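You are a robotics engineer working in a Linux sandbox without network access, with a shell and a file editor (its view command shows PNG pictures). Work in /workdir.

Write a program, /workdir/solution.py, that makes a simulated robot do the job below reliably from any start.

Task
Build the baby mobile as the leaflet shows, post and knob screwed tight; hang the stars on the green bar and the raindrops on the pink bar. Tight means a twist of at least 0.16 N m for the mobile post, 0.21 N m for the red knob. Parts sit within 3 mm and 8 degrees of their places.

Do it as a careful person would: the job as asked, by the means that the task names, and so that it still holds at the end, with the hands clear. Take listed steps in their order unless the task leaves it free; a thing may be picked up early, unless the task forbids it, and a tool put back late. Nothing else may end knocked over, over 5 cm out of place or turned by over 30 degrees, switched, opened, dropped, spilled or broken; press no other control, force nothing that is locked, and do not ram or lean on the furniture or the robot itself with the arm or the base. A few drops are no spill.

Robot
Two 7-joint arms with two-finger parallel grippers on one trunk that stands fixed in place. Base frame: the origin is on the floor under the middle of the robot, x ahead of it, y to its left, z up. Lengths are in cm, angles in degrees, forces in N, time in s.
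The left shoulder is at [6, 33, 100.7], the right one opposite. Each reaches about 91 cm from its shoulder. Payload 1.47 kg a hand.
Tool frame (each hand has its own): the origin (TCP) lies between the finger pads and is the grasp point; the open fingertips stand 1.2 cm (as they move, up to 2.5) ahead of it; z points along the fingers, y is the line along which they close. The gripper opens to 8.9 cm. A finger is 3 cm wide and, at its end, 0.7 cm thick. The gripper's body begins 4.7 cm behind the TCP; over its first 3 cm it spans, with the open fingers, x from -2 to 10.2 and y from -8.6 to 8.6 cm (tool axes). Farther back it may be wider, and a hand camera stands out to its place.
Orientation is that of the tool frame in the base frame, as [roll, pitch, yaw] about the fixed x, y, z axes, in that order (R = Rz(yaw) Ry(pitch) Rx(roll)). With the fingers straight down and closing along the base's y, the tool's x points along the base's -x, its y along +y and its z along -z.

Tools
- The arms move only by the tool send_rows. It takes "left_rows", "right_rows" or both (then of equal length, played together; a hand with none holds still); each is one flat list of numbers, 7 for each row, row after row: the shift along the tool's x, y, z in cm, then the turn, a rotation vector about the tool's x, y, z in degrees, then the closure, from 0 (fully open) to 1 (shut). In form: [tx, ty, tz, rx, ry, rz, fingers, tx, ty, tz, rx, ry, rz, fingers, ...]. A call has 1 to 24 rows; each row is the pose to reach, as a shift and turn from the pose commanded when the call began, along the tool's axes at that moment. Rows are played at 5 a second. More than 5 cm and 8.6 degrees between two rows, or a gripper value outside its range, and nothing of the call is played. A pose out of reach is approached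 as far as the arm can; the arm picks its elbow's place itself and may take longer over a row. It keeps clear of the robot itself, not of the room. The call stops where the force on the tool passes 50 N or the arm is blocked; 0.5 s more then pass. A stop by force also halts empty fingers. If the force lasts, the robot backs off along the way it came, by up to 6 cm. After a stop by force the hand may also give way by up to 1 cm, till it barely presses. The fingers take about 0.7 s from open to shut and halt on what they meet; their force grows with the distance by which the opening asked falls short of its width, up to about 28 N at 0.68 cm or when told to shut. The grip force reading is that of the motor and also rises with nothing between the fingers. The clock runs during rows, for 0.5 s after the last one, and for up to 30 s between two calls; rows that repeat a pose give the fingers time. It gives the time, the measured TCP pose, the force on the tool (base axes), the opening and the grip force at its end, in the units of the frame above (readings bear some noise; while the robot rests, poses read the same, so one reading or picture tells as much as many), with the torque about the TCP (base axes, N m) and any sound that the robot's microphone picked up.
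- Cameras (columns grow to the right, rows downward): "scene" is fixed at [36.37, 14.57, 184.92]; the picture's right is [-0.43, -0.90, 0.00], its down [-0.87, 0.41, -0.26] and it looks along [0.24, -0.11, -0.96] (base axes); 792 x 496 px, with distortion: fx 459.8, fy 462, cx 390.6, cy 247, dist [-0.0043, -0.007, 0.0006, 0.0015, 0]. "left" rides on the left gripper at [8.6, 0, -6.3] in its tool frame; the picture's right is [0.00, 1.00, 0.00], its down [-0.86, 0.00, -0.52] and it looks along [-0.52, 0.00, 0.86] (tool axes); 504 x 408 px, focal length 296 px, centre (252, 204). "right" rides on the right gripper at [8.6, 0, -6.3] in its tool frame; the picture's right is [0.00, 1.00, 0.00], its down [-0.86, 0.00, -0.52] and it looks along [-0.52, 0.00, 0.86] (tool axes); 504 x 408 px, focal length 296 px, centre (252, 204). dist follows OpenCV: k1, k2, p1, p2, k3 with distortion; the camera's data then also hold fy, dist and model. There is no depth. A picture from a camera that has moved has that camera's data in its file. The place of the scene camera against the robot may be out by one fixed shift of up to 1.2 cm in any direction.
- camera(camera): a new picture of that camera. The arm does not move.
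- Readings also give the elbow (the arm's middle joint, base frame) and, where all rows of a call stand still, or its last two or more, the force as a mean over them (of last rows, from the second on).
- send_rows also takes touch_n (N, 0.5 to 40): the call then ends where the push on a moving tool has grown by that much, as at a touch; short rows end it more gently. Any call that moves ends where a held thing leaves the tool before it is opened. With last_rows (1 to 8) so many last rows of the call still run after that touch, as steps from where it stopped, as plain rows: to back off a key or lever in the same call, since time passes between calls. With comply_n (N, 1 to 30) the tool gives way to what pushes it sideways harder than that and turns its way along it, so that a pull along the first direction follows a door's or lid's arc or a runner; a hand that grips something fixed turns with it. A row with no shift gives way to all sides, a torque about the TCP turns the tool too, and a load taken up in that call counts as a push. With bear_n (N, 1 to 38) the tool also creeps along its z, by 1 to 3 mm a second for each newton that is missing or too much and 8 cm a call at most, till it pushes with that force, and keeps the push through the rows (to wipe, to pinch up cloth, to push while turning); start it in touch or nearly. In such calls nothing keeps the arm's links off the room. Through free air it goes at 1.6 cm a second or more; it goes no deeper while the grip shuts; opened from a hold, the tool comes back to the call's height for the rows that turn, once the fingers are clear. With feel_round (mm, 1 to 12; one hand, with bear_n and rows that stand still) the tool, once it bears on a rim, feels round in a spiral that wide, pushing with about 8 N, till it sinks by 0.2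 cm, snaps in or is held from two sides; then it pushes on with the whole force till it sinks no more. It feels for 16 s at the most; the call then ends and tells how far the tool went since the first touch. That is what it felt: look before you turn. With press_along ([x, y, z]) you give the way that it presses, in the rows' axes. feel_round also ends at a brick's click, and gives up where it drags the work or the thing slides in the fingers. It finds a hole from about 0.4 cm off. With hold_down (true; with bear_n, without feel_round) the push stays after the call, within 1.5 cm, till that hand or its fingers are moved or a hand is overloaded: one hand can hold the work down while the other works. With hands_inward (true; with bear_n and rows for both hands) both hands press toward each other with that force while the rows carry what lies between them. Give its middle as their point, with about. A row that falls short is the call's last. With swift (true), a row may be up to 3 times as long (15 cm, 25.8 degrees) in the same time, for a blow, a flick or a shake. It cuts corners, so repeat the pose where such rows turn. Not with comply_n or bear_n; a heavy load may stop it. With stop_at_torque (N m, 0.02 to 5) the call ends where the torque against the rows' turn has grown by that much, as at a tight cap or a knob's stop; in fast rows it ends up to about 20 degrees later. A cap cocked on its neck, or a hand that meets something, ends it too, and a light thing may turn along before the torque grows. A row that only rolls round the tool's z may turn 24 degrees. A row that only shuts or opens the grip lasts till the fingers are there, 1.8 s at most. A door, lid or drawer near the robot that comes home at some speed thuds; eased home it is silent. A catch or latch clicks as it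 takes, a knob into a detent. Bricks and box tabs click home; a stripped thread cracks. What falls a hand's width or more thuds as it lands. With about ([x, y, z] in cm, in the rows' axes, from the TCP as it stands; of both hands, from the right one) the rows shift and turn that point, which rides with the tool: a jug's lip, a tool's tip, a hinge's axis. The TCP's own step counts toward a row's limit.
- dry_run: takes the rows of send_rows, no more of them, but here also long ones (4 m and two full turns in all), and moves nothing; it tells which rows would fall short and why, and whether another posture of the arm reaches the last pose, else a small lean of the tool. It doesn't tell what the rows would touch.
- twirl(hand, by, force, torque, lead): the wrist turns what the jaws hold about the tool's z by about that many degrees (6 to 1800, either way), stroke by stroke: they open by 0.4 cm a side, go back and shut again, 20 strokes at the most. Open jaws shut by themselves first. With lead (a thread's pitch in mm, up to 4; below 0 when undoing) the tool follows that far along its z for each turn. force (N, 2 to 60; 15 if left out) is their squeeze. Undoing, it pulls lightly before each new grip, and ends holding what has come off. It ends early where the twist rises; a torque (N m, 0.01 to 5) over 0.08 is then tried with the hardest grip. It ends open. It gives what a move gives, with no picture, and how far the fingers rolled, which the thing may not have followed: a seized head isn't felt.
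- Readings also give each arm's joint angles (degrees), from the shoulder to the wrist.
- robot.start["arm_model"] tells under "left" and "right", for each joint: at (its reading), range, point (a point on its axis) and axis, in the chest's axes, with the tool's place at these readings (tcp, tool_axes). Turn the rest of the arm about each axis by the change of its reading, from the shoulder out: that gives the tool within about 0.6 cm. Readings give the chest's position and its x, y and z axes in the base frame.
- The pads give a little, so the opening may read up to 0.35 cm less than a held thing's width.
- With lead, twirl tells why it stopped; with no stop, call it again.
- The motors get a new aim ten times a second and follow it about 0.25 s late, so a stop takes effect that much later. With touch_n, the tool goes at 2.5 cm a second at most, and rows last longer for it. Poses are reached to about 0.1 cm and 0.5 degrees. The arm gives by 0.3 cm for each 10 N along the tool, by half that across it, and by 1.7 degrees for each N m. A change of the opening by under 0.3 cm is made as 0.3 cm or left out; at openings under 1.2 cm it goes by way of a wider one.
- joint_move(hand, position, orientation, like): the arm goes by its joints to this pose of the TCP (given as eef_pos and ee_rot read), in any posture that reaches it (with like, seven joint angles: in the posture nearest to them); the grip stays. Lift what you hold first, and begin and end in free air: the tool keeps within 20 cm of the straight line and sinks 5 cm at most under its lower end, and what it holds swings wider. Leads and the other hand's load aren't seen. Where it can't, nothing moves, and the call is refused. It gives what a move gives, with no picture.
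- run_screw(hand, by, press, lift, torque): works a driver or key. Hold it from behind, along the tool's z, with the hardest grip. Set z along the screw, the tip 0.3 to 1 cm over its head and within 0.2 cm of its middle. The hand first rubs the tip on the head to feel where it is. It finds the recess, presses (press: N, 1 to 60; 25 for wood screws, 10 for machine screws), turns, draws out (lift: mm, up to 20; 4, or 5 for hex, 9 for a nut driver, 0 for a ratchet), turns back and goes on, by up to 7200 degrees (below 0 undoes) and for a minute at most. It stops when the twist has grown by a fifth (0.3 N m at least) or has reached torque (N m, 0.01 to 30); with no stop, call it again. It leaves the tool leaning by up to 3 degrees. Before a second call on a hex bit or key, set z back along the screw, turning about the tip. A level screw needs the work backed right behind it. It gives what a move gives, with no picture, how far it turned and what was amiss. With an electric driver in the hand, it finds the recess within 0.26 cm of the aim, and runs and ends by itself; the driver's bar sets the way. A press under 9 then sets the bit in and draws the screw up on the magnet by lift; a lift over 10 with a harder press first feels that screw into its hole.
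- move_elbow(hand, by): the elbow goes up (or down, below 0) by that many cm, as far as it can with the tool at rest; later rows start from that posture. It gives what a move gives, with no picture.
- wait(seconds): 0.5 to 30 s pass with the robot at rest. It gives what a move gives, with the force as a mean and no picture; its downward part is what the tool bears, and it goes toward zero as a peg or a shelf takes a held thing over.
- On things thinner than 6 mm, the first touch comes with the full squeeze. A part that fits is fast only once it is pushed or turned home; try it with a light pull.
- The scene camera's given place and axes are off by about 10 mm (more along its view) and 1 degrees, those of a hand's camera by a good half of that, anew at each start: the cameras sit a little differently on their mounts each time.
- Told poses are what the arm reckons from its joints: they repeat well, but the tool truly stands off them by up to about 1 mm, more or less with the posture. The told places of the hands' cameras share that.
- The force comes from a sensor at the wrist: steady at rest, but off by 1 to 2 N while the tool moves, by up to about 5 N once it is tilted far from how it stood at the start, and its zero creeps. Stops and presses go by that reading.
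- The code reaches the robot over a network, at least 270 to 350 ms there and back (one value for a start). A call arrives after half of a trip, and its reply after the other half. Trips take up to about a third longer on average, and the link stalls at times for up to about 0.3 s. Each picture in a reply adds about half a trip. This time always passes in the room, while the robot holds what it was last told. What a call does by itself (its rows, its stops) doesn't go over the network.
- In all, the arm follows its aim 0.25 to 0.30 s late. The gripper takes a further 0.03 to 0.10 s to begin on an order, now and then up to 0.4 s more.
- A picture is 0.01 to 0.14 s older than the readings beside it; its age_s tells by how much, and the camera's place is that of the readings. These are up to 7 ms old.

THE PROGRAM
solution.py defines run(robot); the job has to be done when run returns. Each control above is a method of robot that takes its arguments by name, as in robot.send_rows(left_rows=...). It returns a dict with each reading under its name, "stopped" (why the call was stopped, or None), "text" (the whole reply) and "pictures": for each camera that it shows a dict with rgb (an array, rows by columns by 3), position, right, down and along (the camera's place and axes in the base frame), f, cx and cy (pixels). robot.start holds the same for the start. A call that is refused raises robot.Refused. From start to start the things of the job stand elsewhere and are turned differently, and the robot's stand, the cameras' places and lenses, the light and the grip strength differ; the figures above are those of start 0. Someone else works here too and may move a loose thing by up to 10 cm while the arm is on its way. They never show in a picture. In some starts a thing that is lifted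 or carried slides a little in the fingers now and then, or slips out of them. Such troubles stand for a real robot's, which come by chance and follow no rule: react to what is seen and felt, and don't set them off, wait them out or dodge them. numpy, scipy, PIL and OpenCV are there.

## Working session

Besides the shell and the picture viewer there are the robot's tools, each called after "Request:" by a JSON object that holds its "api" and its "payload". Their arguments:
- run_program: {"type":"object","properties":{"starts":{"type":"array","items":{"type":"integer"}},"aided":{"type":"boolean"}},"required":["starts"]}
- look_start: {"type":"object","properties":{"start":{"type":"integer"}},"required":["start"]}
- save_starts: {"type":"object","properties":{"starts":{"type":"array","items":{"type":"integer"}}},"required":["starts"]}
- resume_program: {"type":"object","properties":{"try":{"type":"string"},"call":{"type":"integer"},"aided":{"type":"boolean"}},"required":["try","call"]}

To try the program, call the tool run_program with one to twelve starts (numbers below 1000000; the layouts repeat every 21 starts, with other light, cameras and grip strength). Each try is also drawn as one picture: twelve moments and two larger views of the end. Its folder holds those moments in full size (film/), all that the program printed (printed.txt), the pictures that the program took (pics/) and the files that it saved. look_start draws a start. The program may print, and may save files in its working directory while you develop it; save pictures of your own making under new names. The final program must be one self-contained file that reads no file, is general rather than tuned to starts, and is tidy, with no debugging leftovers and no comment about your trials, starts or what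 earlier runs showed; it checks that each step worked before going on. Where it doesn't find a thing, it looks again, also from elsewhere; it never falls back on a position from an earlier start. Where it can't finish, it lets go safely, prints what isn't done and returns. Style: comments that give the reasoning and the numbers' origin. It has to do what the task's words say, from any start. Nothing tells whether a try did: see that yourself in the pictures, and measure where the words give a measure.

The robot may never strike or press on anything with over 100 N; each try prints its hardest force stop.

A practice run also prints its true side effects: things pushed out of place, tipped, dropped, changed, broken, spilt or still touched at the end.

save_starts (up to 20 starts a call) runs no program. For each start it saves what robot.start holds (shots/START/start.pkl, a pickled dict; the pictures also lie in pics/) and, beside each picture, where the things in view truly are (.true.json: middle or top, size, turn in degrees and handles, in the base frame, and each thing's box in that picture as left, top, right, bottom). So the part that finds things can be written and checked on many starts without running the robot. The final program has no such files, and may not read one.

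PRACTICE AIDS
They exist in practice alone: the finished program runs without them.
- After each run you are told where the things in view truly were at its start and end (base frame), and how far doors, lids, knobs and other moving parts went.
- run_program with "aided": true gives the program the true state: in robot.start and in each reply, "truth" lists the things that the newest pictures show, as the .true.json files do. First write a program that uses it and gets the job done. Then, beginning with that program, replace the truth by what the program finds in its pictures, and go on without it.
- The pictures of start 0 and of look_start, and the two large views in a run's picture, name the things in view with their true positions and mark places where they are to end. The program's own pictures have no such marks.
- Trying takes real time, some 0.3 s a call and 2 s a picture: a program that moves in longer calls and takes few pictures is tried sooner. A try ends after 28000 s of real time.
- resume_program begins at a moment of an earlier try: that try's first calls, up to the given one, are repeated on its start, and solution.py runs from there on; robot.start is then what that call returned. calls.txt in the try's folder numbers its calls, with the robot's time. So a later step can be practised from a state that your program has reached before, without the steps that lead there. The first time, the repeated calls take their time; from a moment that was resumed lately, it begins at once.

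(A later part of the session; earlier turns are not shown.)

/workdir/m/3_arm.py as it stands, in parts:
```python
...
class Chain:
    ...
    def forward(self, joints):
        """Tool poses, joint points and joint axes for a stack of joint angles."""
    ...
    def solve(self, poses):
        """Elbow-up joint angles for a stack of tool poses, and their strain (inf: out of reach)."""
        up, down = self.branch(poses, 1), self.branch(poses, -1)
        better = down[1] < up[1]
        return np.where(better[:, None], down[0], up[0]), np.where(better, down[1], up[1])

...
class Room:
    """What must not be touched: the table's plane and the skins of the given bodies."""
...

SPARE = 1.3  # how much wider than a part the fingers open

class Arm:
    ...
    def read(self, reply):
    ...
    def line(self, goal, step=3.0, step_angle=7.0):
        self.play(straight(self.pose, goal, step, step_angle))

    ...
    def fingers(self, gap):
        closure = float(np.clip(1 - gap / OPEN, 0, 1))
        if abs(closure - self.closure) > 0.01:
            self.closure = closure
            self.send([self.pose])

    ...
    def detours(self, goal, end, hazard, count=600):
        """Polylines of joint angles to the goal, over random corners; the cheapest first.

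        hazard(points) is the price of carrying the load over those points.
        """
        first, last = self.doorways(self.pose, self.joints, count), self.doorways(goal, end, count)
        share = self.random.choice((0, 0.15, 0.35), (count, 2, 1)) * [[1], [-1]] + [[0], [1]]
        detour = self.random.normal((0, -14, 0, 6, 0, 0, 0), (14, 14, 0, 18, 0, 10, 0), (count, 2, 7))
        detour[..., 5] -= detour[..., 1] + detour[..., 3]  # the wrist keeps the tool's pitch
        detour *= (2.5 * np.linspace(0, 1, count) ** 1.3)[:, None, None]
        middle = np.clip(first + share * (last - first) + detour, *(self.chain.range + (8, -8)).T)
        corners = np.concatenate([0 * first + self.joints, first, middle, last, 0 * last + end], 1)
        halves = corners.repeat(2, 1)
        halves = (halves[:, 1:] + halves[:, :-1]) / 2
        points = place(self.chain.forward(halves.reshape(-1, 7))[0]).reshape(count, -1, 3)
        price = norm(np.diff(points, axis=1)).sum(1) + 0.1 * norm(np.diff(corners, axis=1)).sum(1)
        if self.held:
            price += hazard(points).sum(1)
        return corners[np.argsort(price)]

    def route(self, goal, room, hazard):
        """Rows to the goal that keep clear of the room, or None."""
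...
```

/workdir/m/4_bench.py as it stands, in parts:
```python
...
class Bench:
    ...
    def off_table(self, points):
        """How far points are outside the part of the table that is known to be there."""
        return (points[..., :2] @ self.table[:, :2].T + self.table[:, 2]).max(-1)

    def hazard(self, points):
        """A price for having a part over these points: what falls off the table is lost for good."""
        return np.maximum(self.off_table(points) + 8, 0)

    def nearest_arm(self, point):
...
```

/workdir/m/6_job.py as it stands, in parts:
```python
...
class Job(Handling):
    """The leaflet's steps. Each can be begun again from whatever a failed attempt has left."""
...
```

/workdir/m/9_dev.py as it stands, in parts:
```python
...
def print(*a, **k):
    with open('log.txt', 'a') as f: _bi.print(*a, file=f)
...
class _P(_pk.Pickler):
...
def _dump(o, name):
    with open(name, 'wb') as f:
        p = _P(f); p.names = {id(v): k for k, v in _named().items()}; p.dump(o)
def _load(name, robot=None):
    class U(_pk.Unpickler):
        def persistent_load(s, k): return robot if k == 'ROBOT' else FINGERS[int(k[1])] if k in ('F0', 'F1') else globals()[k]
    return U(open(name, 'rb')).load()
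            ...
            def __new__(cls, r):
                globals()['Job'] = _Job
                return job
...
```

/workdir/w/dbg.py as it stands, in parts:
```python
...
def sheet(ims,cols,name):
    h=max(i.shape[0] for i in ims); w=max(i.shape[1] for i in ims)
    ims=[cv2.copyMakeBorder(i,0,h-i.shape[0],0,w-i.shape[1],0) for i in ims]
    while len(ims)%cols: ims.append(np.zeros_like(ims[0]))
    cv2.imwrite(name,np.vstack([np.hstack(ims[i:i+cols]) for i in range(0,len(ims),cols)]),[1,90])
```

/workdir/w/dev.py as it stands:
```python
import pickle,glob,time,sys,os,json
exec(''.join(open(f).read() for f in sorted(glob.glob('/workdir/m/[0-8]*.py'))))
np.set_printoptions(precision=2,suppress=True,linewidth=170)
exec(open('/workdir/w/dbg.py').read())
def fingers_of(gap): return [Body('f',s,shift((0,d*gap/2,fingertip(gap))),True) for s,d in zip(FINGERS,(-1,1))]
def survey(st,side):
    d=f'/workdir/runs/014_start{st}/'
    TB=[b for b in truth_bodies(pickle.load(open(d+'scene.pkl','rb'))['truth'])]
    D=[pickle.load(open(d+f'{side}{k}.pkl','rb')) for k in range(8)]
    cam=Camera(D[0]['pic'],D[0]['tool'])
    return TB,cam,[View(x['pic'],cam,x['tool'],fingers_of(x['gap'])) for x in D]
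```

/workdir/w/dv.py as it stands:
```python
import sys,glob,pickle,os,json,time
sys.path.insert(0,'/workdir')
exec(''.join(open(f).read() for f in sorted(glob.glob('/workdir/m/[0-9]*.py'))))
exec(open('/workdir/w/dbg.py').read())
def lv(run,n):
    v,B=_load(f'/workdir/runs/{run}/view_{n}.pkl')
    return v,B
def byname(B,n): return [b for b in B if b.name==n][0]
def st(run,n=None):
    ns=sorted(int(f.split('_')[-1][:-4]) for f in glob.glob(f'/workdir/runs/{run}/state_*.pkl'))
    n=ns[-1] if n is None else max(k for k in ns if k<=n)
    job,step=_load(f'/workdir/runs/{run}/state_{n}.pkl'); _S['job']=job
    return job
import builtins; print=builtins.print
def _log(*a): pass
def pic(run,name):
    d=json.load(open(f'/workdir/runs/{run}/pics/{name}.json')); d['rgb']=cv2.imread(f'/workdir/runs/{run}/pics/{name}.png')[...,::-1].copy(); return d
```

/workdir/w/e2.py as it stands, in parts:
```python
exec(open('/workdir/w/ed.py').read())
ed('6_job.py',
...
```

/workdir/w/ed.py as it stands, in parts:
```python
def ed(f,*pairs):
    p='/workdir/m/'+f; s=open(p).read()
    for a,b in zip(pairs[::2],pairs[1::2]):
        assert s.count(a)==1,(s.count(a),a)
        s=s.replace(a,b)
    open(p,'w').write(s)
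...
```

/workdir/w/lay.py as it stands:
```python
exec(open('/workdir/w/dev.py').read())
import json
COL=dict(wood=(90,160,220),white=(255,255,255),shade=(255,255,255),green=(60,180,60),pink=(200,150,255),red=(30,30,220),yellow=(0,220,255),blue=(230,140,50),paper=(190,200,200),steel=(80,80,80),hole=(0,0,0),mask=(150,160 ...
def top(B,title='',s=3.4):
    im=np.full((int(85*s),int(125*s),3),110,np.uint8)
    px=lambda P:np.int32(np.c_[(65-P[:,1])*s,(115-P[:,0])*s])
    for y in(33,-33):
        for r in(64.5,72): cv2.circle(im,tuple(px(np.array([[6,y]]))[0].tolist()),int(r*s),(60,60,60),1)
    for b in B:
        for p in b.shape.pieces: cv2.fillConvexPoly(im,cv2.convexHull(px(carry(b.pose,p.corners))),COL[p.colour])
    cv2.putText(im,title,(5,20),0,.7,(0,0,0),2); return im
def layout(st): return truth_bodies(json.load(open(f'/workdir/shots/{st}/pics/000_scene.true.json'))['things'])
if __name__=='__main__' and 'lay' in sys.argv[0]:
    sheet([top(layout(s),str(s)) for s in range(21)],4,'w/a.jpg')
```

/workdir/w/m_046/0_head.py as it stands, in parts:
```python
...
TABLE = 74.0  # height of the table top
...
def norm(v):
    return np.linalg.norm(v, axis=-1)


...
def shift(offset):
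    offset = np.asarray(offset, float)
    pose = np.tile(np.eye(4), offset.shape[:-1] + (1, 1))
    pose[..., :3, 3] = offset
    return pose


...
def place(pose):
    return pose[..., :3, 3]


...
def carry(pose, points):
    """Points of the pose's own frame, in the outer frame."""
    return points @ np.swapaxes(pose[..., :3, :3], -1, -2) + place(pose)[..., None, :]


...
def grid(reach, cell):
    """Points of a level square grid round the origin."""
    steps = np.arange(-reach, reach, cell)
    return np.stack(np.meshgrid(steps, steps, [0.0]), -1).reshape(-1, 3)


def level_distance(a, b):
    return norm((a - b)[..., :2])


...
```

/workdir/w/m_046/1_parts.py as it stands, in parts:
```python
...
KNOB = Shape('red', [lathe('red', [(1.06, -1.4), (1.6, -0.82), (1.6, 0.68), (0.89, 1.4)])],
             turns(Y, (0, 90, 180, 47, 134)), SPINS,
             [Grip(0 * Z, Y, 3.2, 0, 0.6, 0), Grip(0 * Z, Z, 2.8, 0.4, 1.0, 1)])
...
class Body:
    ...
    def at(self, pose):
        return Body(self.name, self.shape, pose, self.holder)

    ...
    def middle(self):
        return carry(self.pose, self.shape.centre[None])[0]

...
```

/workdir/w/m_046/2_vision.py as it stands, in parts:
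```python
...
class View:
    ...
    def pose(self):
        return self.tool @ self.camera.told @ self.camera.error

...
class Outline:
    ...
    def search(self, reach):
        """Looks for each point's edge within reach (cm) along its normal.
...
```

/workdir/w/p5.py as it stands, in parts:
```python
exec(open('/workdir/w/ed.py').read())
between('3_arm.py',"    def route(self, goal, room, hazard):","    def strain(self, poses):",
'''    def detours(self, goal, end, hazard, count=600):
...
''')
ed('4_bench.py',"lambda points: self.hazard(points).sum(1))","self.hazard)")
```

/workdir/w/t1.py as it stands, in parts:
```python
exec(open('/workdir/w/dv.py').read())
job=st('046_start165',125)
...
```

```bash
cd /workdir; for s in 177 178 179 180 181 182 183 184 185 186 187 188; do echo "== $s"; grep -E "TROUBLE|SOUND|REFUSED|Not done|Traceback" runs/049_start$s/log.txt | cut -c1-190 | uniq -f2 | head -14; done; cat w/mockA.txt w/mockB.txt | grep -c FAIL; wc -l w/mock?.txt
```

```text
== 177
[148 325s] TROUBLE the knob cannot be taken as planned < take < move_aside < clear_away < make_room
== 178
[92 228s] TROUBLE the fingers did not get the raindrop < take < move_aside < clear_away < make_room
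== 179
[318 625s] TROUBLE the drum slipped out of the fingers < send < play < travel < go < bring < stack
[774 1464s] TROUBLE the star slipped out of the fingers < send < play < travel < go < bring < hang
[962 1822s] TROUBLE the raindrop slipped out of the fingers < send < play < line < take < fetch < hang
== 180
[735 1327s]    SOUND ['heard: thud']
[739 1331s] TROUBLE the star slipped out of the fingers < send < play < travel < go < bring < hang
[777 1404s]    SOUND ['heard: thud']
[777 1404s] TROUBLE the right arm did not arrive: stopped in row 3 (right hand): the held thing left the tool; the commanded pose is now the measured one < play < line < settle < hang
[905 1680s]    SOUND ['heard: thud']
[905 1680s] TROUBLE the raindrop slipped out of the fingers < send < play < travel < go < bring < hang
== 181
== 182
[362 706s] TROUBLE the drum slipped out of the fingers < send < play < travel < go < set_down < move_aside < fetch < stack
[393 767s] TROUBLE the drum slipped out of the fingers < send < play < travel < go < bring < stack
[581 1129s] TROUBLE the knob slipped out of the fingers < send < play < travel < go < bring < start_thread < screw
[636 1236s]    SOUND ['heard: thud']
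[636 1236s] TROUBLE the knob slipped out of the fingers < send < play < travel < go < bring < start_thread < screw
[1060 2000s]    SOUND ['heard: thud']
[1060 2000s] TROUBLE the star slipped out of the fingers < send < play < travel < go < bring < hang
[1061 2002s]    SOUND ['heard: thud, thud']
[1171 2235s] TROUBLE the star is nowhere to be seen < find < locate_both < hang
Not done: hanging the second star, hanging the first raindrop, hanging the second raindrop, the last check.
== 183
[117 255s] TROUBLE the pink bar slipped out of the fingers < send < play < travel < go < set_down < move_aside < clear_away < make_room
[173 370s] TROUBLE the drum slipped out of the fingers < send < play < travel < go < set_down < move_aside < clear_away < make_room
[779 1466s] TROUBLE the star slipped out of the fingers < send < play < line < take < fetch < hang
== 184
== 185
== 186
== 187
[131 302s] TROUBLE the knob slipped out of the fingers < send < feel < set_down < move_aside < clear_away < make_room
[344 656s]    SOUND ['heard: thud']
[344 656s] TROUBLE the pink bar slipped out of the fingers < send < play < travel < go < bring < stack
[410 784s] TROUBLE the knob cannot be taken as planned < take < move_aside < fetch < start_thread < screw
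[510 989s]    SOUND ['heard: thud']
[510 989s] TROUBLE the knob slipped out of the fingers < send < play < travel < go < bring < start_thread < screw
[511 990s]    SOUND ['heard: thud, thud']
[598 1178s] TROUBLE the knob is nowhere to be seen < find < locate_both < screw
Not done: screwing the knob tight, hanging the first star, hanging the second star, hanging the first raindrop, hanging the second raindrop, the last check.
== 188
[760 1369s]    SOUND ['heard: thud']
[760 1369s] TROUBLE the raindrop slipped out of the fingers < send < play < travel < go < bring < hang
[761 1370s]    SOUND ['heard: thud, thud']
[878 1617s] TROUBLE the raindrop is nowhere to be seen < find < locate_both < hang
Not done: hanging the first raindrop, hanging the second raindrop, the last check.
0
  11 w/mockA.txt
  10 w/mockB.txt
  21 total
```

```bash
cd /workdir; grep -B14 -A4 "1060 2000s\] TROUBLE" runs/049_start182/log.txt | cut -c1-230; echo; grep -B12 -A4 "510 989s\] TROUBLE" runs/049_start187/log.txt | cut -c1-230; echo; grep -B14 -A4 "760 1369s\] TROUBLE" runs/049_start188/log.txt | cut -c1-230; sed -n 1056,1062p runs/049_start182/calls.txt;  sed -n 506,512p runs/049_start187/calls.txt;  sed -n 756,762p runs/049_start188/calls.txt
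```

```text
[1014 1918s] move_mobile 84.39
[1024 1932s]   mobile [57.04 -1.81 74.08] [   0.     0.  -164.2] err [ 0.04 -0.11  0.03] tyaw 151.0 ttilt 0
[1033 1946s]   grip left True 3.12/3.2 27.6 [ 57.02  -1.75 101.41] [-179.9   -0.2    8.2] F [-1.   1.7 -0.6]
[1040 1961s]   believe foot True sup 0.93 n 528 [57.15 -2.15 74.04] [ -0.1   0.1 108.7]  err [ 0.05 -0.04 -0.01] tyaw 64.0 ttilt 0
[1040 1961s]   mobile [57.09 -2.1  74.03] [  0.    0.  108.7] err [-0.01 -0.   -0.02] tyaw 64.0 ttilt 0
[1040 1961s] take right star 
[1045 1975s]   believe star True sup 0.81 n 151 [ 60.56 -27.92  74.79] [-0.  -0.2  7. ]  err [ 0.02  0.1  -0.02] tyaw -83.0 ttilt 90
[1048 1979s]   believe star True sup 0.87 n 314 [ 60.54 -27.95  74.8 ] [-0.1 -0.5  6.9]  err [ 0.    0.07 -0.02] tyaw -83.0 ttilt 90
[1054 1989s]   grip right True 3.55/3.6 27.7 [ 60.54 -27.94  76.73] [-179.9   -0.3    6.6] F [ 0.  -0.1  1.2]
[1059 1995s]   believe star True sup 0.85 n 87 [-0.28 -0.05  2.1 ] [-179.7   -0.1   -0.7] held err [-0.21  0.07 -0.23] tyaw -83.0 ttilt 90
[1059 1995s]   in hand [-0.01  0.    1.93] [180.    0.2   0. ] first [-0.08 -0.03  1.89] [-179.8    0.5   -0.6] err [ 0.06  0.07 -0.07] tyaw -83.0 ttilt 90
[1059 1995s]   fetched right goal tool [ 61.33 -14.59  97.24] [180.  -89.8 108.7] in hand [-0.01  0.    1.93] [180.    0.2   0. ]
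[1059 1995s] bring right 
[1060 2000s]    SOUND ['heard: thud']
[1060 2000s] TROUBLE the star slipped out of the fingers < send < play < travel < go < bring < hang
Trying again: the star slipped out of the fingers.
[1060 2000s] withdraw left
[1060 2000s] withdraw right
[1061 2002s]    SOUND ['heard: thud, thud']

[484 946s]   in hand [-0.78  0.    2.3 ] [-180.   -25.6 -179.9] first [-1.01  0.    2.67] [-179.7  -33.9 -180. ] err [ 0.   -0.06  0.02] tyaw -43.0 ttilt 2
[486 952s]   send {'touch_n': 3.0} stopped in row 11 (left hand): the force on the to [65.89 34.03 77.24] [-179.7   25.7   60.2] F [ 0.9  0.4 -0.1] T [-0.06  0.18 -0.02] h=-23.90
[490 957s]   believe knob True sup 0.93 n 64 [65.16 32.67 75.36] [ 0.   0.  -6.1]  err [ 0.06  0.07 -0.04] tyaw -44.0 ttilt 0
[490 957s] take left knob 
[495 966s]   believe knob True sup 0.91 n 51 [65.18 32.68 75.39] [-0.   0.   0.1]  err [ 0.08  0.08 -0.01] tyaw -44.0 ttilt 0
[498 970s]   believe knob True sup 0.95 n 111 [65.17 32.66 75.37] [-0.   0.  -2.7]  err [ 0.07  0.06 -0.03] tyaw -44.0 ttilt 0
[504 981s]   grip left True 3.20/3.2 28.2 [65.15 32.63 77.52] [180.    0.   12.1] F [0.1 0.4 0.1]
[509 986s]   believe knob True sup 0.84 n 52 [-0.26 -0.    2.43] [-179.7    0.2   15. ] held err [-0.28 -0.06 -0.33] tyaw -44.0 ttilt 0
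[509 986s]   in hand [ 0.02 -0.    2.15] [180.  -0.  15.] first [-0.08 -0.01  2.28] [-179.8    0.3   15. ] err [ 0.   -0.01 -0.05] tyaw -44.0 ttilt 0
[509 986s]   fetched left goal tool [ 61.53   6.11 101.55] [180.   -0.  -30.3] in hand [ 0.02 -0.    2.15] [180.  -0.  15.]
[509 986s] bring left 
[510 989s]    SOUND ['heard: thud']
[510 989s] TROUBLE the knob slipped out of the fingers < send < play < travel < go < bring < start_thread < screw
Trying again: the knob slipped out of the fingers.
[510 989s] withdraw left
[511 990s]    SOUND ['heard: thud, thud']
[512 993s] withdraw right

[713 1275s] move_mobile 90.00
[724 1304s]   mobile [61.33  6.74 74.04] [ 0.   0.  91.4] err [-0.07  0.04 -0.01] tyaw 19.0 ttilt 0
[733 1318s]   grip left True 3.12/3.2 27.6 [ 61.33   6.71 101.26] [179.7   0.   19.7] F [0.5 0.  0.4]
[740 1333s]   believe foot True sup 0.85 n 450 [61.53  6.43 74.05] [-0.4 -0.   2. ]  err [ 0.13 -0.05  0.  ] tyaw -71.0 ttilt 0
[740 1333s]   mobile [61.5   6.64 74.04] [0. 0. 2.] err [ 0.1   0.14 -0.01] tyaw -71.0 ttilt 0
[740 1333s] take right raindrop 
[745 1346s]   believe raindrop True sup 0.95 n 162 [ 61.02 -27.86  74.78] [ 0.  -0.3 -4.9]  err [-0.05  0.09 -0.03] tyaw -95.0 ttilt 90
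[748 1350s]   believe raindrop True sup 0.98 n 344 [ 60.97 -27.87  74.81] [ 0.1 -0.8 -4.8]  err [-0.09  0.08 -0.03] tyaw -95.0 ttilt 90
[754 1360s]   grip right True 3.57/3.6 27.7 [ 60.92 -27.94  76.75] [-179.7   -0.8   -4.9] F [ 0.3  0.1 -0.9]
[759 1365s]   believe raindrop True sup 0.89 n 118 [-0.27 -0.01  2.07] [180.   -0.8   0.1] held err [-0.24  0.14 -0.11] tyaw -95.0 ttilt 90
[759 1365s]   in hand [0.02 0.   1.94] [180.  -0.   0.] first [-0.18 -0.    1.97] [179.8  -0.3   0.1] err [ 0.04  0.1  -0.01] tyaw -95.0 ttilt 90
[759 1365s]   fetched right goal tool [61.96 -6.55 97.22] [  0. -90. -88.] in hand [0.02 0.   1.94] [180.  -0.   0.]
[759 1365s] bring right 
[760 1369s]    SOUND ['heard: thud']
[760 1369s] TROUBLE the raindrop slipped out of the fingers < send < play < travel < go < bring < hang
Trying again: the raindrop slipped out of the fingers.
[760 1369s] withdraw left
[760 1369s] withdraw right
[761 1370s]    SOUND ['heard: thud, thud']
1056 1991.1 s camera
1057 1993.8 s send_rows
1058 1995.2 s wait
1059 1995.5 s camera
1060 2000.5 s send_rows
1061 2001.8 s send_rows
1062 2004.8 s send_rows
506 982.2 s camera
507 984.2 s send_rows
508 985.5 s wait
509 985.8 s camera
510 989.1 s send_rows
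511 990.4 s send_rows
512 993.2 s send_rows
756 1361.3 s camera
757 1363.3 s send_rows
758 1364.6 s wait
759 1364.9 s camera
760 1369.1 s send_rows
761 1370.4 s send_rows
762 1373.2 s send_rows
```

```bash
cd /workdir; cat > w/slips.py <<'E'
exec(open('/workdir/w/dv.py').read())
import re
rows=[]
for f in sorted(glob.glob('/workdir/runs/0[3-9][0-9]_*/log.txt')):
    run=f.split('/')[-2]; L=open(f).read().split('\n')
    for i,l in enumerate(L):
        m=re.search(r'^\[(\d+) .*TROUBLE the (.*) slipped out of the fingers < (.*)',l)
        if not m: continue
        n,name=int(m.group(1)),m.group(2)
        ns=sorted(int(g.split('_')[-1][:-4]) for g in glob.glob(f'/workdir/runs/{run}/state_*.pkl'))
        ns=[k for k in ns if k>=n]
        if not ns: continue
        try: job,_=_load(f'/workdir/runs/{run}/state_{ns[0]}.pkl')
        except Exception as e: continue
        c=[b for b in job.bodies if b.name==name and not b.sure]
        if not c: continue
        b=max(c,key=lambda b:b.middle[2])
        end=None
        for l2 in L[i:]:
            if 'nowhere' in l2: break
            m2=re.search(r'believe '+name+r' True sup \S+ n \S+ \[([^\]]*)\] \[([^\]]*)\]',l2)
            if m2 and 'held' not in l2:
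                p=shift([float(x) for x in m2.group(1).split()]); p[:3,:3]=Rotation.from_euler('xyz',[float(x) for x in m2.group(2).split()],degrees=True).as_matrix()
                e=b.at(p).middle
                if any(o is not b and o.name==name and norm(o.middle-e)<2 for o in job.bodies): continue
                end=e; break
        # time since the grip
        g=[l2 for l2 in L[:i] if ' grip ' in l2][-1]; dt=int(l.split()[1][:-2])-int(g.split()[1][:-2])
        rows.append((name,b.height,run,n,b.middle,end,job.off_table(b.middle),dt,m.group(3).replace('send < ','').replace('play < ','').replace('travel < go < ','go ')[:28], level_distance(b.middle,place(job.mobile.pose))))
for r in sorted(rows,key=lambda r:(r[0][-3:],r[1])):
    print(f'{r[0]:9s} h {r[1]:5.1f} {r[2]} {r[3]:4d} at',np.round(r[4][:2]),'edge %.0f mob %.0f'%(r[6],r[9]),'moved',None if r[5] is None else np.round((r[5]-r[4])[:2]),'dt',r[7],r[8])
E
OMP_NUM_THREADS=1 python w/slips.py
```

```text
pink bar  h   4.9 032_start109 2098 at [65. 35.] edge -11 mob 26 moved [-0.  0.] dt 3 line < take < move_aside < f
green bar h   4.9 046_start164  285 at [53. 33.] edge -4 mob 29 moved [0. 0.] dt 3 line < take < fetch < stack
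green bar h   5.1 043_start170  502 at [67. 47.] edge -9 mob 26 moved [-0. -0.] dt 4 line < take < fetch < stack
green bar h   5.1 043_start160   70 at [54. 13.] edge -6 mob 29 moved [1. 0.] dt 4 line < take < move_aside < c
pink bar  h   5.1 032_start109 1455 at [65. 35.] edge -11 mob 26 moved [-0.  0.] dt 3 line < take < move_aside < f
pink bar  h   5.1 032_start109 1565 at [65. 35.] edge -11 mob 26 moved [-0.  0.] dt 4 line < take < move_aside < f
pink bar  h   5.3 049_start183  117 at [77. 17.] edge -29 mob 19 moved [-0.  0.] dt 5 go set_down < move_aside < c
pink bar  h   7.3 046_start162   92 at [74. 20.] edge -26 mob 19 moved [ 2. -1.] dt 6 go set_down < move_aside < c
green bar h   9.5 046_start164  315 at [58. 28.] edge -10 mob 23 moved [-4.  4.] dt 7 go bring < stack
green bar h  11.0 042_start144  398 at [58. 18.] edge -9 mob 16 moved [-4.  6.] dt 7 go bring < stack
pink bar  h  12.4 049_start187  344 at [70. 30.] edge -14 mob 25 moved [-2.  3.] dt 10 go bring < stack
pink bar  h  13.5 046_start161  476 at [66. 31.] edge -18 mob 35 moved [-1.  4.] dt 9 go bring < stack
pink bar  h  14.5 032_start109  421 at [67. 33.] edge -13 mob 25 moved [-2. -3.] dt 8 go bring < stack
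pink bar  h  23.7 046_start162  401 at [89. 36.] edge -30 mob 41 moved [  2. -10.] dt 12 go bring < stack
knob      h   3.8 049_start187  131 at [65. 25.] edge -11 mob 20 moved [12. -8.] dt 13 feel < set_down < move_aside
knob      h   3.9 042_start141  565 at [50.  5.] edge -2 mob 9 moved [-1. -1.] dt 3 line < take < move_aside < f
knob      h   4.6 046_start162  471 at [50.  5.] edge -2 mob 11 moved [ 2. -5.] dt 3 line < take < move_aside < f
knob      h   4.9 030_start101  445 at [63. 34.] edge -14 mob 28 moved [-4.  1.] dt 9 go set_down < move_aside < f
knob      h   4.9 046_start171  460 at [63. 25.] edge -14 mob 27 moved [5. 2.] dt 4 line < take < fetch < start_
knob      h   5.0 032_start109  186 at [60. 55.] edge -5 mob 46 moved [-6. -9.] dt 19 feel < set_down < move_aside
knob      h   5.0 042_start138  597 at [72. 35.] edge -18 mob 22 moved [ 0. -1.] dt 4 line < take < fetch < start_
knob      h   5.1 042_start148  331 at [65. 30.] edge -17 mob 26 moved [-7. -7.] dt 5 go set_down < move_aside < f
knob      h   7.7 046_start162  507 at [60. 34.] edge -11 mob 28 moved None dt 12 go set_down < move_aside < f
knob      h  12.0 049_start182  581 at [70. 19.] edge -22 mob 25 moved [-3. -5.] dt 8 go bring < start_thread < sc
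knob      h  13.1 043_start156  405 at [63. 39.] edge -15 mob 34 moved [ 14. -26.] dt 7 go bring < start_thread < sc
knob      h  18.6 049_start182  636 at [62. 20.] edge -14 mob 22 moved [-11.   5.] dt 8 go bring < start_thread < sc
knob      h  22.7 049_start187  510 at [63. 28.] edge -9 mob 22 moved None dt 8 go bring < start_thread < sc
knob      h  23.1 043_start152  463 at [61. 25.] edge -12 mob 22 moved [  4. -14.] dt 8 go bring < start_thread < sc
foot      h  -0.1 042_start138  179 at [74.  6.] edge -21 mob 0 moved [ 2. -1.] dt 6 feel < slide_foot < place_fo
foot      h   0.1 042_start138  149 at [78.  3.] edge -25 mob 0 moved [ 0. -0.] dt 5 feel < slide_foot < place_fo
post      h   5.0 032_start123  143 at [62. 50.] edge -13 mob 47 moved [0. 1.] dt 3 line < take < move_aside < f
post      h   5.0 041_start137  176 at [60. 53.] edge -6 mob 54 moved [-0.  0.] dt 4 line < take < move_aside < f
post      h   5.1 046_start162  137 at [79. 31.] edge -30 mob 31 moved [-0.  0.] dt 4 go set_down < move_aside < f
post      h   5.1 046_start171  136 at [62. 25.] edge -14 mob 28 moved [-0.  0.] dt 3 line < take < move_aside < f
post      h   6.8 046_start165   94 at [83. 17.] edge -35 mob 28 moved [ 8. -2.] dt 7 go set_down < move_aside < f
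post      h   7.3 032_start112   71 at [60. 16.] edge -11 mob 22 moved [ 3. -1.] dt 5 go set_down < move_aside < c
post      h   8.0 041_start137  127 at [83. 23.] edge -34 mob 36 moved [ 6. -6.] dt 7 go set_down < move_aside < f
post      h   8.1 041_start137  240 at [60. 41.] edge -11 mob 43 moved [0. 8.] dt 15 go bring < start_thread < sc
raindrop  h   4.7 049_start179  962 at [ 73. -23.] edge -25 mob 27 moved [ 0. -0.] dt 4 line < take < fetch < hang
raindrop  h   4.9 043_start160  967 at [ 72. -30.] edge -23 mob 32 moved [2. 0.] dt 4 line < take < fetch < hang
raindrop  h   4.9 046_start164 1052 at [53. -1.] edge -4 mob 15 moved [ 1. -2.] dt 8 go bring < hang
raindrop  h   4.9 032_start112  771 at [ 55. -36.] edge -6 mob 37 moved [ 0. -0.] dt 4 line < take < fetch < hang
raindrop  h  10.7 049_start188  760 at [ 54. -13.] edge -5 mob 21 moved None dt 9 go bring < hang
raindrop  h  11.8 049_start180  905 at [ 59. -26.] edge -5 mob 43 moved [ 5. -4.] dt 9 go bring < hang
raindrop  h  14.2 042_start138 1081 at [66. -2.] edge -13 mob 16 moved [-4. -5.] dt 17 go bring < hang
raindrop  h  14.8 046_start161 1079 at [ 59. -21.] edge -11 mob 19 moved [-3.  8.] dt 11 go bring < hang
raindrop  h  15.4 030_start101 1029 at [ 60. -11.] edge -11 mob 16 moved [5. 6.] dt 26 line < settle < hang
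raindrop  h  15.4 046_start167  829 at [ 64. -10.] edge -15 mob 16 moved [-9.  5.] dt 11 go bring < hang
raindrop  h  15.4 043_start153  799 at [57. -7.] edge -8 mob 16 moved [-2.  6.] dt 17 go bring < hang
drum      h   3.5 046_start161  150 at [76. -2.] edge -28 mob 20 moved [ 3. -7.] dt 7 go set_down < move_aside < c
drum      h   4.1 049_start183  173 at [81. 22.] edge -32 mob 25 moved [ 2. -7.] dt 7 go set_down < move_aside < c
drum      h   4.8 049_start182  362 at [65. 23.] edge -17 mob 26 moved [-0. -1.] dt 26 go set_down < move_aside < f
drum      h  11.4 049_start182  393 at [64. 15.] edge -16 mob 19 moved [1. 4.] dt 9 go bring < stack
drum      h  12.4 049_start179  318 at [67. 17.] edge -18 mob 20 moved [1. 4.] dt 10 go bring < stack
star      h   4.9 042_start138  865 at [ 63. -17.] edge -10 mob 32 moved [3. 1.] dt 17 go set_down < move_aside < f
star      h   4.9 030_start101  721 at [ 59. -11.] edge -11 mob 17 moved [0. 0.] dt 4 line < take < fetch < hang
star      h   5.0 032_start112  587 at [ 72. -31.] edge -23 mob 35 moved [ 1. -0.] dt 22 go set_down < move_aside < f
star      h   5.0 049_start183  779 at [ 59. -10.] edge -10 mob 17 moved [ 5. -0.] dt 4 line < take < fetch < hang
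star      h   8.4 049_start179  774 at [ 64. -32.] edge -16 mob 32 moved [  8. -10.] dt 8 go bring < hang
star      h  11.7 032_start119  681 at [ 57. -19.] edge -8 mob 20 moved [-5.  7.] dt 10 go bring < hang
star      h  12.9 032_start119  713 at [ 58. -21.] edge -9 mob 21 moved [-5.  3.] dt 10 go bring < hang
star      h  15.5 049_start182 1060 at [ 58. -19.] edge -9 mob 17 moved None dt 11 go bring < hang
star      h  16.7 043_start153  652 at [61. -5.] edge -12 mob 14 moved [-4. -8.] dt 25 feel < hang
star      h  17.6 049_start180  739 at [60.  1.] edge -7 mob 16 moved [11. -5.] dt 23 go bring < hang
```

```bash
cd /workdir; cat > w/rr.py <<'E'
# replays carrying routes; python w/rr.py 
exec(open('/workdir/w/dv.py').read())
import re
def cases():
    if os.path.exists('/workdir/w/rr.pkl'): return _load('/workdir/w/rr.pkl')
    out=[]
    for run in sorted(glob.glob('/workdir/runs/049_*')):
        name=run.split('/')[-1]; L=open(run+'/log.txt').read()
        ns=sorted(int(f.split('_')[-1][:-4]) for f in glob.glob(run+'/view_*.pkl'))
        table=st(name).table
        for m in re.finditer(r'\[(\d+) \d+s\] (bring|set_down) ',L):
            n=int(m.group(1)); a=max(k for k in ns if k<=n); b=min(k for k in ns if k>n)
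            if n-a>2: continue
            (v,B),(w,_)=lv(name,a),lv(name,b)
            arm,arm2=v.fingers[0].holder,w.fingers[0].holder
            if arm.held and arm2.held and arm.side==arm2.side:
                out.append((name,n,m.group(2),arm,[x for x in B if not x.holder],arm2.pose,table))
    _dump(out,'/workdir/w/rr.pkl'); return out
def poff(d,h,knob):
    r=np.maximum((np.interp(h,(0,5,12),(1,3,8.5)) if not knob else np.interp(h,(0,5,20),(3,8,18)))[:,None]*np.array([.5,.75,1,1.25,1.5]),1e-3)
    return (np.arccos(np.clip(d[:,None]/r,-1,1))/np.pi).mean(1)
R={}
t0=time.time()
for name,n,kind,arm,B,goal,table in cases():
    job=Job.__new__(Job); job.table=table
    rows=arm.route(goal,Room(B),job.hazard)
    if rows is None: print('none',name,n); continue
    P=carry(rows@arm.held.pose,arm.held.shape.centre[None])[:,0]
    p=poff(-job.off_table(P),P[:,2]-TABLE-1.5,arm.held.shape is KNOB)
    key=(kind,{'star':'orn','raindrop':'orn','green bar':'bar','pink bar':'bar'}.get(arm.held.name,arm.held.name))
    R.setdefault(key,[]).append((p.mean(),p.sum(),len(rows),p[-1],-job.off_table(P).max(),-job.off_table(P[-1]),-job.off_table(P[0])))
for k,v in sorted(R.items()): print(k,len(v),'meanP sumP rows Pend dmin dend dstart',np.round(np.mean(v,0),3).tolist())
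print(time.time()-t0)
E
OMP_NUM_THREADS=1 python w/rr.py
```

```text
('bring', 'bar') 24 meanP sumP rows Pend dmin dend dstart [0.015, 0.221, 17.0, 0.038, 8.831, 12.177, 10.22]
('bring', 'drum') 12 meanP sumP rows Pend dmin dend dstart [0.003, 0.029, 11.25, 0.021, 12.474, 12.474, 22.645]
('bring', 'knob') 11 meanP sumP rows Pend dmin dend dstart [0.203, 3.717, 17.364, 0.303, 6.831, 8.38, 14.341]
('bring', 'orn') 41 meanP sumP rows Pend dmin dend dstart [0.133, 3.177, 23.537, 0.095, 5.419, 10.583, 15.877]
('bring', 'post') 12 meanP sumP rows Pend dmin dend dstart [0.149, 2.168, 15.167, 0.468, 0.67, 0.67, 13.141]
('set_down', 'bar') 7 meanP sumP rows Pend dmin dend dstart [0.0, 0.003, 15.571, 0.0, 9.654, 11.722, 15.212]
('set_down', 'drum') 1 meanP sumP rows Pend dmin dend dstart [0.0, 0.0, 16.0, 0.0, 17.438, 17.438, 35.346]
('set_down', 'knob') 12 meanP sumP rows Pend dmin dend dstart [0.009, 0.186, 17.25, 0.01, 12.218, 13.471, 21.741]
('set_down', 'orn') 5 meanP sumP rows Pend dmin dend dstart [0.0, 0.0, 14.4, 0.0, 17.458, 20.042, 22.497]
('set_down', 'post') 16 meanP sumP rows Pend dmin dend dstart [0.031, 0.809, 23.5, 0.032, 9.935, 12.755, 19.368]
99.20016241073608
```

```bash
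cd /workdir; cat > w/e1.py <<'E'
exec(open('/workdir/w/ed.py').read())
ed('3_arm.py','''        halves = corners.repeat(2, 1)
        halves = (halves[:, 1:] + halves[:, :-1]) / 2
        points = place(self.chain.forward(halves.reshape(-1, 7))[0]).reshape(count, -1, 3)
        price = norm(np.diff(points, axis=1)).sum(1) + 0.1 * norm(np.diff(corners, axis=1)).sum(1)
        if self.held:
            price += hazard(points).sum(1)
        return corners[np.argsort(price)]
''','''        halves = corners.repeat(2, 1)
        halves = (halves[:, 1:] + halves[:, :-1]) / 2
        poses = self.chain.forward(halves.reshape(-1, 7))[0].reshape(count, -1, 4, 4)
        price = norm(np.diff(place(poses), axis=1)) + 0.1 * norm(np.diff(halves, axis=1))
        if self.held:
            risk = hazard(carry(poses, self.held.middle[None])[..., 0, :])
            price *= 1 + KK * (risk[:, 1:] + risk[:, :-1]) / 2
        return corners[np.argsort(price.sum(1))]
''','SPARE = 1.3','KK = 0.5\nSPARE = 1.3')
ed('4_bench.py','''        """A price for having a part over these points: what falls off the table is lost for good."""
        return np.maximum(self.off_table(points) + 8, 0)
''','''        """A price for having a part at these points: what falls off the table is lost for good.

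        A dropped part may bounce about as far as it fell.
        """
        return np.maximum(self.off_table(points) + np.minimum(4 + 0.7 * (points[..., 2] - TABLE), 15), 0)
''')
E
python w/e1.py; sed -i 's/^R={}/R={}; KK=float(sys.argv[1])/' w/rr.py; export OMP_NUM_THREADS=1; python w/rr.py 0.5 > w/o1.txt & python w/rr.py 2 > w/o2.txt; wait; cat w/o1.txt w/o2.txt
```

```text
('bring', 'bar') 24 meanP sumP rows Pend dmin dend dstart [0.013, 0.204, 17.833, 0.038, 8.834, 12.177, 10.053]
('bring', 'drum') 12 meanP sumP rows Pend dmin dend dstart [0.002, 0.027, 11.333, 0.021, 12.474, 12.474, 22.588]
('bring', 'knob') 11 meanP sumP rows Pend dmin dend dstart [0.189, 3.523, 17.545, 0.303, 6.835, 8.38, 14.144]
('bring', 'orn') 41 meanP sumP rows Pend dmin dend dstart [0.107, 2.549, 24.268, 0.095, 6.22, 10.583, 16.066]
('bring', 'post') 12 meanP sumP rows Pend dmin dend dstart [0.123, 1.827, 15.917, 0.468, 0.67, 0.67, 13.567]
('set_down', 'bar') 7 meanP sumP rows Pend dmin dend dstart [0.0, 0.003, 15.429, 0.0, 9.347, 11.722, 14.905]
('set_down', 'drum') 1 meanP sumP rows Pend dmin dend dstart [0.0, 0.0, 16.0, 0.0, 17.438, 17.438, 35.346]
('set_down', 'knob') 12 meanP sumP rows Pend dmin dend dstart [0.008, 0.171, 17.25, 0.01, 12.216, 13.471, 21.739]
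('set_down', 'orn') 5 meanP sumP rows Pend dmin dend dstart [0.0, 0.0, 14.4, 0.0, 17.458, 20.042, 22.497]
('set_down', 'post') 16 meanP sumP rows Pend dmin dend dstart [0.027, 0.655, 23.188, 0.032, 10.023, 12.755, 19.296]
99.30217003822327
('bring', 'bar') 24 meanP sumP rows Pend dmin dend dstart [0.011, 0.182, 18.667, 0.038, 8.653, 12.177, 9.863]
('bring', 'drum') 12 meanP sumP rows Pend dmin dend dstart [0.002, 0.023, 11.917, 0.021, 12.474, 12.474, 22.66]
('bring', 'knob') 11 meanP sumP rows Pend dmin dend dstart [0.172, 3.428, 19.091, 0.303, 6.835, 8.38, 14.591]
('bring', 'orn') 41 meanP sumP rows Pend dmin dend dstart [0.098, 2.422, 24.927, 0.095, 6.412, 10.583, 16.271]
('bring', 'post') 12 meanP sumP rows Pend dmin dend dstart [0.119, 1.819, 16.75, 0.468, 0.67, 0.67, 13.381]
('set_down', 'bar') 7 meanP sumP rows Pend dmin dend dstart [0.0, 0.0, 16.571, 0.0, 9.347, 11.722, 14.906]
('set_down', 'drum') 1 meanP sumP rows Pend dmin dend dstart [0.0, 0.0, 16.0, 0.0, 17.438, 17.438, 35.346]
('set_down', 'knob') 12 meanP sumP rows Pend dmin dend dstart [0.008, 0.171, 17.25, 0.01, 12.216, 13.471, 21.739]
('set_down', 'orn') 5 meanP sumP rows Pend dmin dend dstart [0.0, 0.0, 14.4, 0.0, 17.458, 20.042, 22.497]
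('set_down', 'post') 16 meanP sumP rows Pend dmin dend dstart [0.026, 0.642, 24.438, 0.032, 10.072, 12.755, 19.421]
94.74915099143982
```

```bash
cd /workdir; cat > w/t1.py <<'E'
exec(open('/workdir/w/rr.py').read().split('R={}')[0])
src=open('/workdir/w/lay.py').read().split('\n',1)[1].split('def layout')[0]; exec(src)
KK=2; ims=[]
for name,n,kind,arm,B,goal,table in [c for c in cases() if c[2]=='bring' and c[3].held.name in('star','raindrop')][:36:3]:
    job=Job.__new__(Job); job.table=table
    rows=arm.route(goal,Room(B),job.hazard)
    P=carry(np.vstack([arm.pose[None],rows])@arm.held.pose,arm.held.shape.centre[None])[:,0]
    s=3.4; im=top(B,f'{name[-3:]} {n} {arm.side}',s); px=lambda P:np.int32(np.c_[(65-P[:,1])*s,(115-P[:,0])*s])
    g=grid(120,1); g=g[np.abs(job.off_table(g))<0.5]
    for p in px(g): cv2.circle(im,tuple(p.tolist()),1,(0,0,0),-1)
    for p,h in zip(px(P),P[:,2]-TABLE): cv2.circle(im,tuple(p.tolist()),2,(255-int(h*10),0,int(h*10)),-1)
    a=px(np.array([place(goal),place(goal)-20*goal[:3,2]])); cv2.line(im,tuple(a[0].tolist()),tuple(a[1].tolist()),(0,0,0),2)
    ims.append(im[60:280,100:420]); print(name,n,arm.joints.round(),arm.chain.solve(goal[None])[0][0].round(),np.round(P[::3,2]-TABLE))
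sheet(ims,4,'/workdir/w/a.jpg')
E
OMP_NUM_THREADS=1 python w/t1.py
```

```text
049_start177 677 [ -8.  28.  10. 105.  -7.  47.   4.] [  -7.   47.    0.   80.   76.  108. -130.] [ 6. 12. 10. 10. 10. 12. 15. 19.]
049_start177 933 [-12.  32.   6.  99.  -4.  49. -65.] [  -7.   48.    0.   78.   76.  108. -129.] [ 6.  5.  6.  9. 13. 20.]
049_start178 733 [22. 51.  3. 66. -3. 63. 82.] [ -50.   46.   -0.   95.   66.  109. -130.] [ 6. 15. 23. 32. 37. 36. 36. 38. 40. 44. 48. 42. 35. 28. 20. 18.]
049_start179 802 [-15.  54.  12.  62. -11.  65.  28.] [ -12.   44.    0.   85.   71.  111. -133.] [ 6.  6.  6.  7.  8. 10. 13. 17. 20.]
049_start180 636 [  5.  53.  22.  63. -22.  82. -10.] [   7.   56.    0.   59.   75.   90. -147.] [ 6.  8.  6.  6.  6.  8. 12. 17.]
049_start180 824 [  46.   34.    3.   97.  -20.   42. -111.] [  13.   20.    0.  113.   93.   64. -130.] [ 6.  6.  7.  9. 12. 17.]
049_start181 654 [-15.  26.  19. 110. -10.  46. -21.] [ -15.   27.    0.  113.   76.  101. -141.] [ 6. 14. 13. 12. 12. 14. 17. 20.]
049_start181 910 [-4. 41. 10. 84. -8. 55. 43.] [ -15.   27.    0.  119.   80.   97. -132.] [ 6. 14. 21. 27. 33. 27. 19. 13.  7. 11. 16. 21. 22.]
049_start183 897 [ 5. 55. 21. 61. -7. 77. 48.] [  -2.   19.    0.  112.   80.   83. -100.] [ 6. 13. 14. 16. 18. 20.]
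049_start184 616 [  9.  26.  12. 109.  -7.  46.  27.] [  -8.   45.    0.   84.   75.  107. -131.] [ 6.  7.  8.  8.  9. 11. 14. 19.]
049_start184 870 [-11.  36.  11.  93.  -7.  52. -57.] [  -9.   47.    0.   81.   75.  108. -130.] [ 6.  6.  6.  9. 14. 21.]
049_start185 732 [-12.  28.  22. 107. -15.  47.  73.] [  -3.   24.    0.  123.   96.   86. -133.] [ 6.  7.  6.  7. 10. 15. 19. 21. 22.]
```

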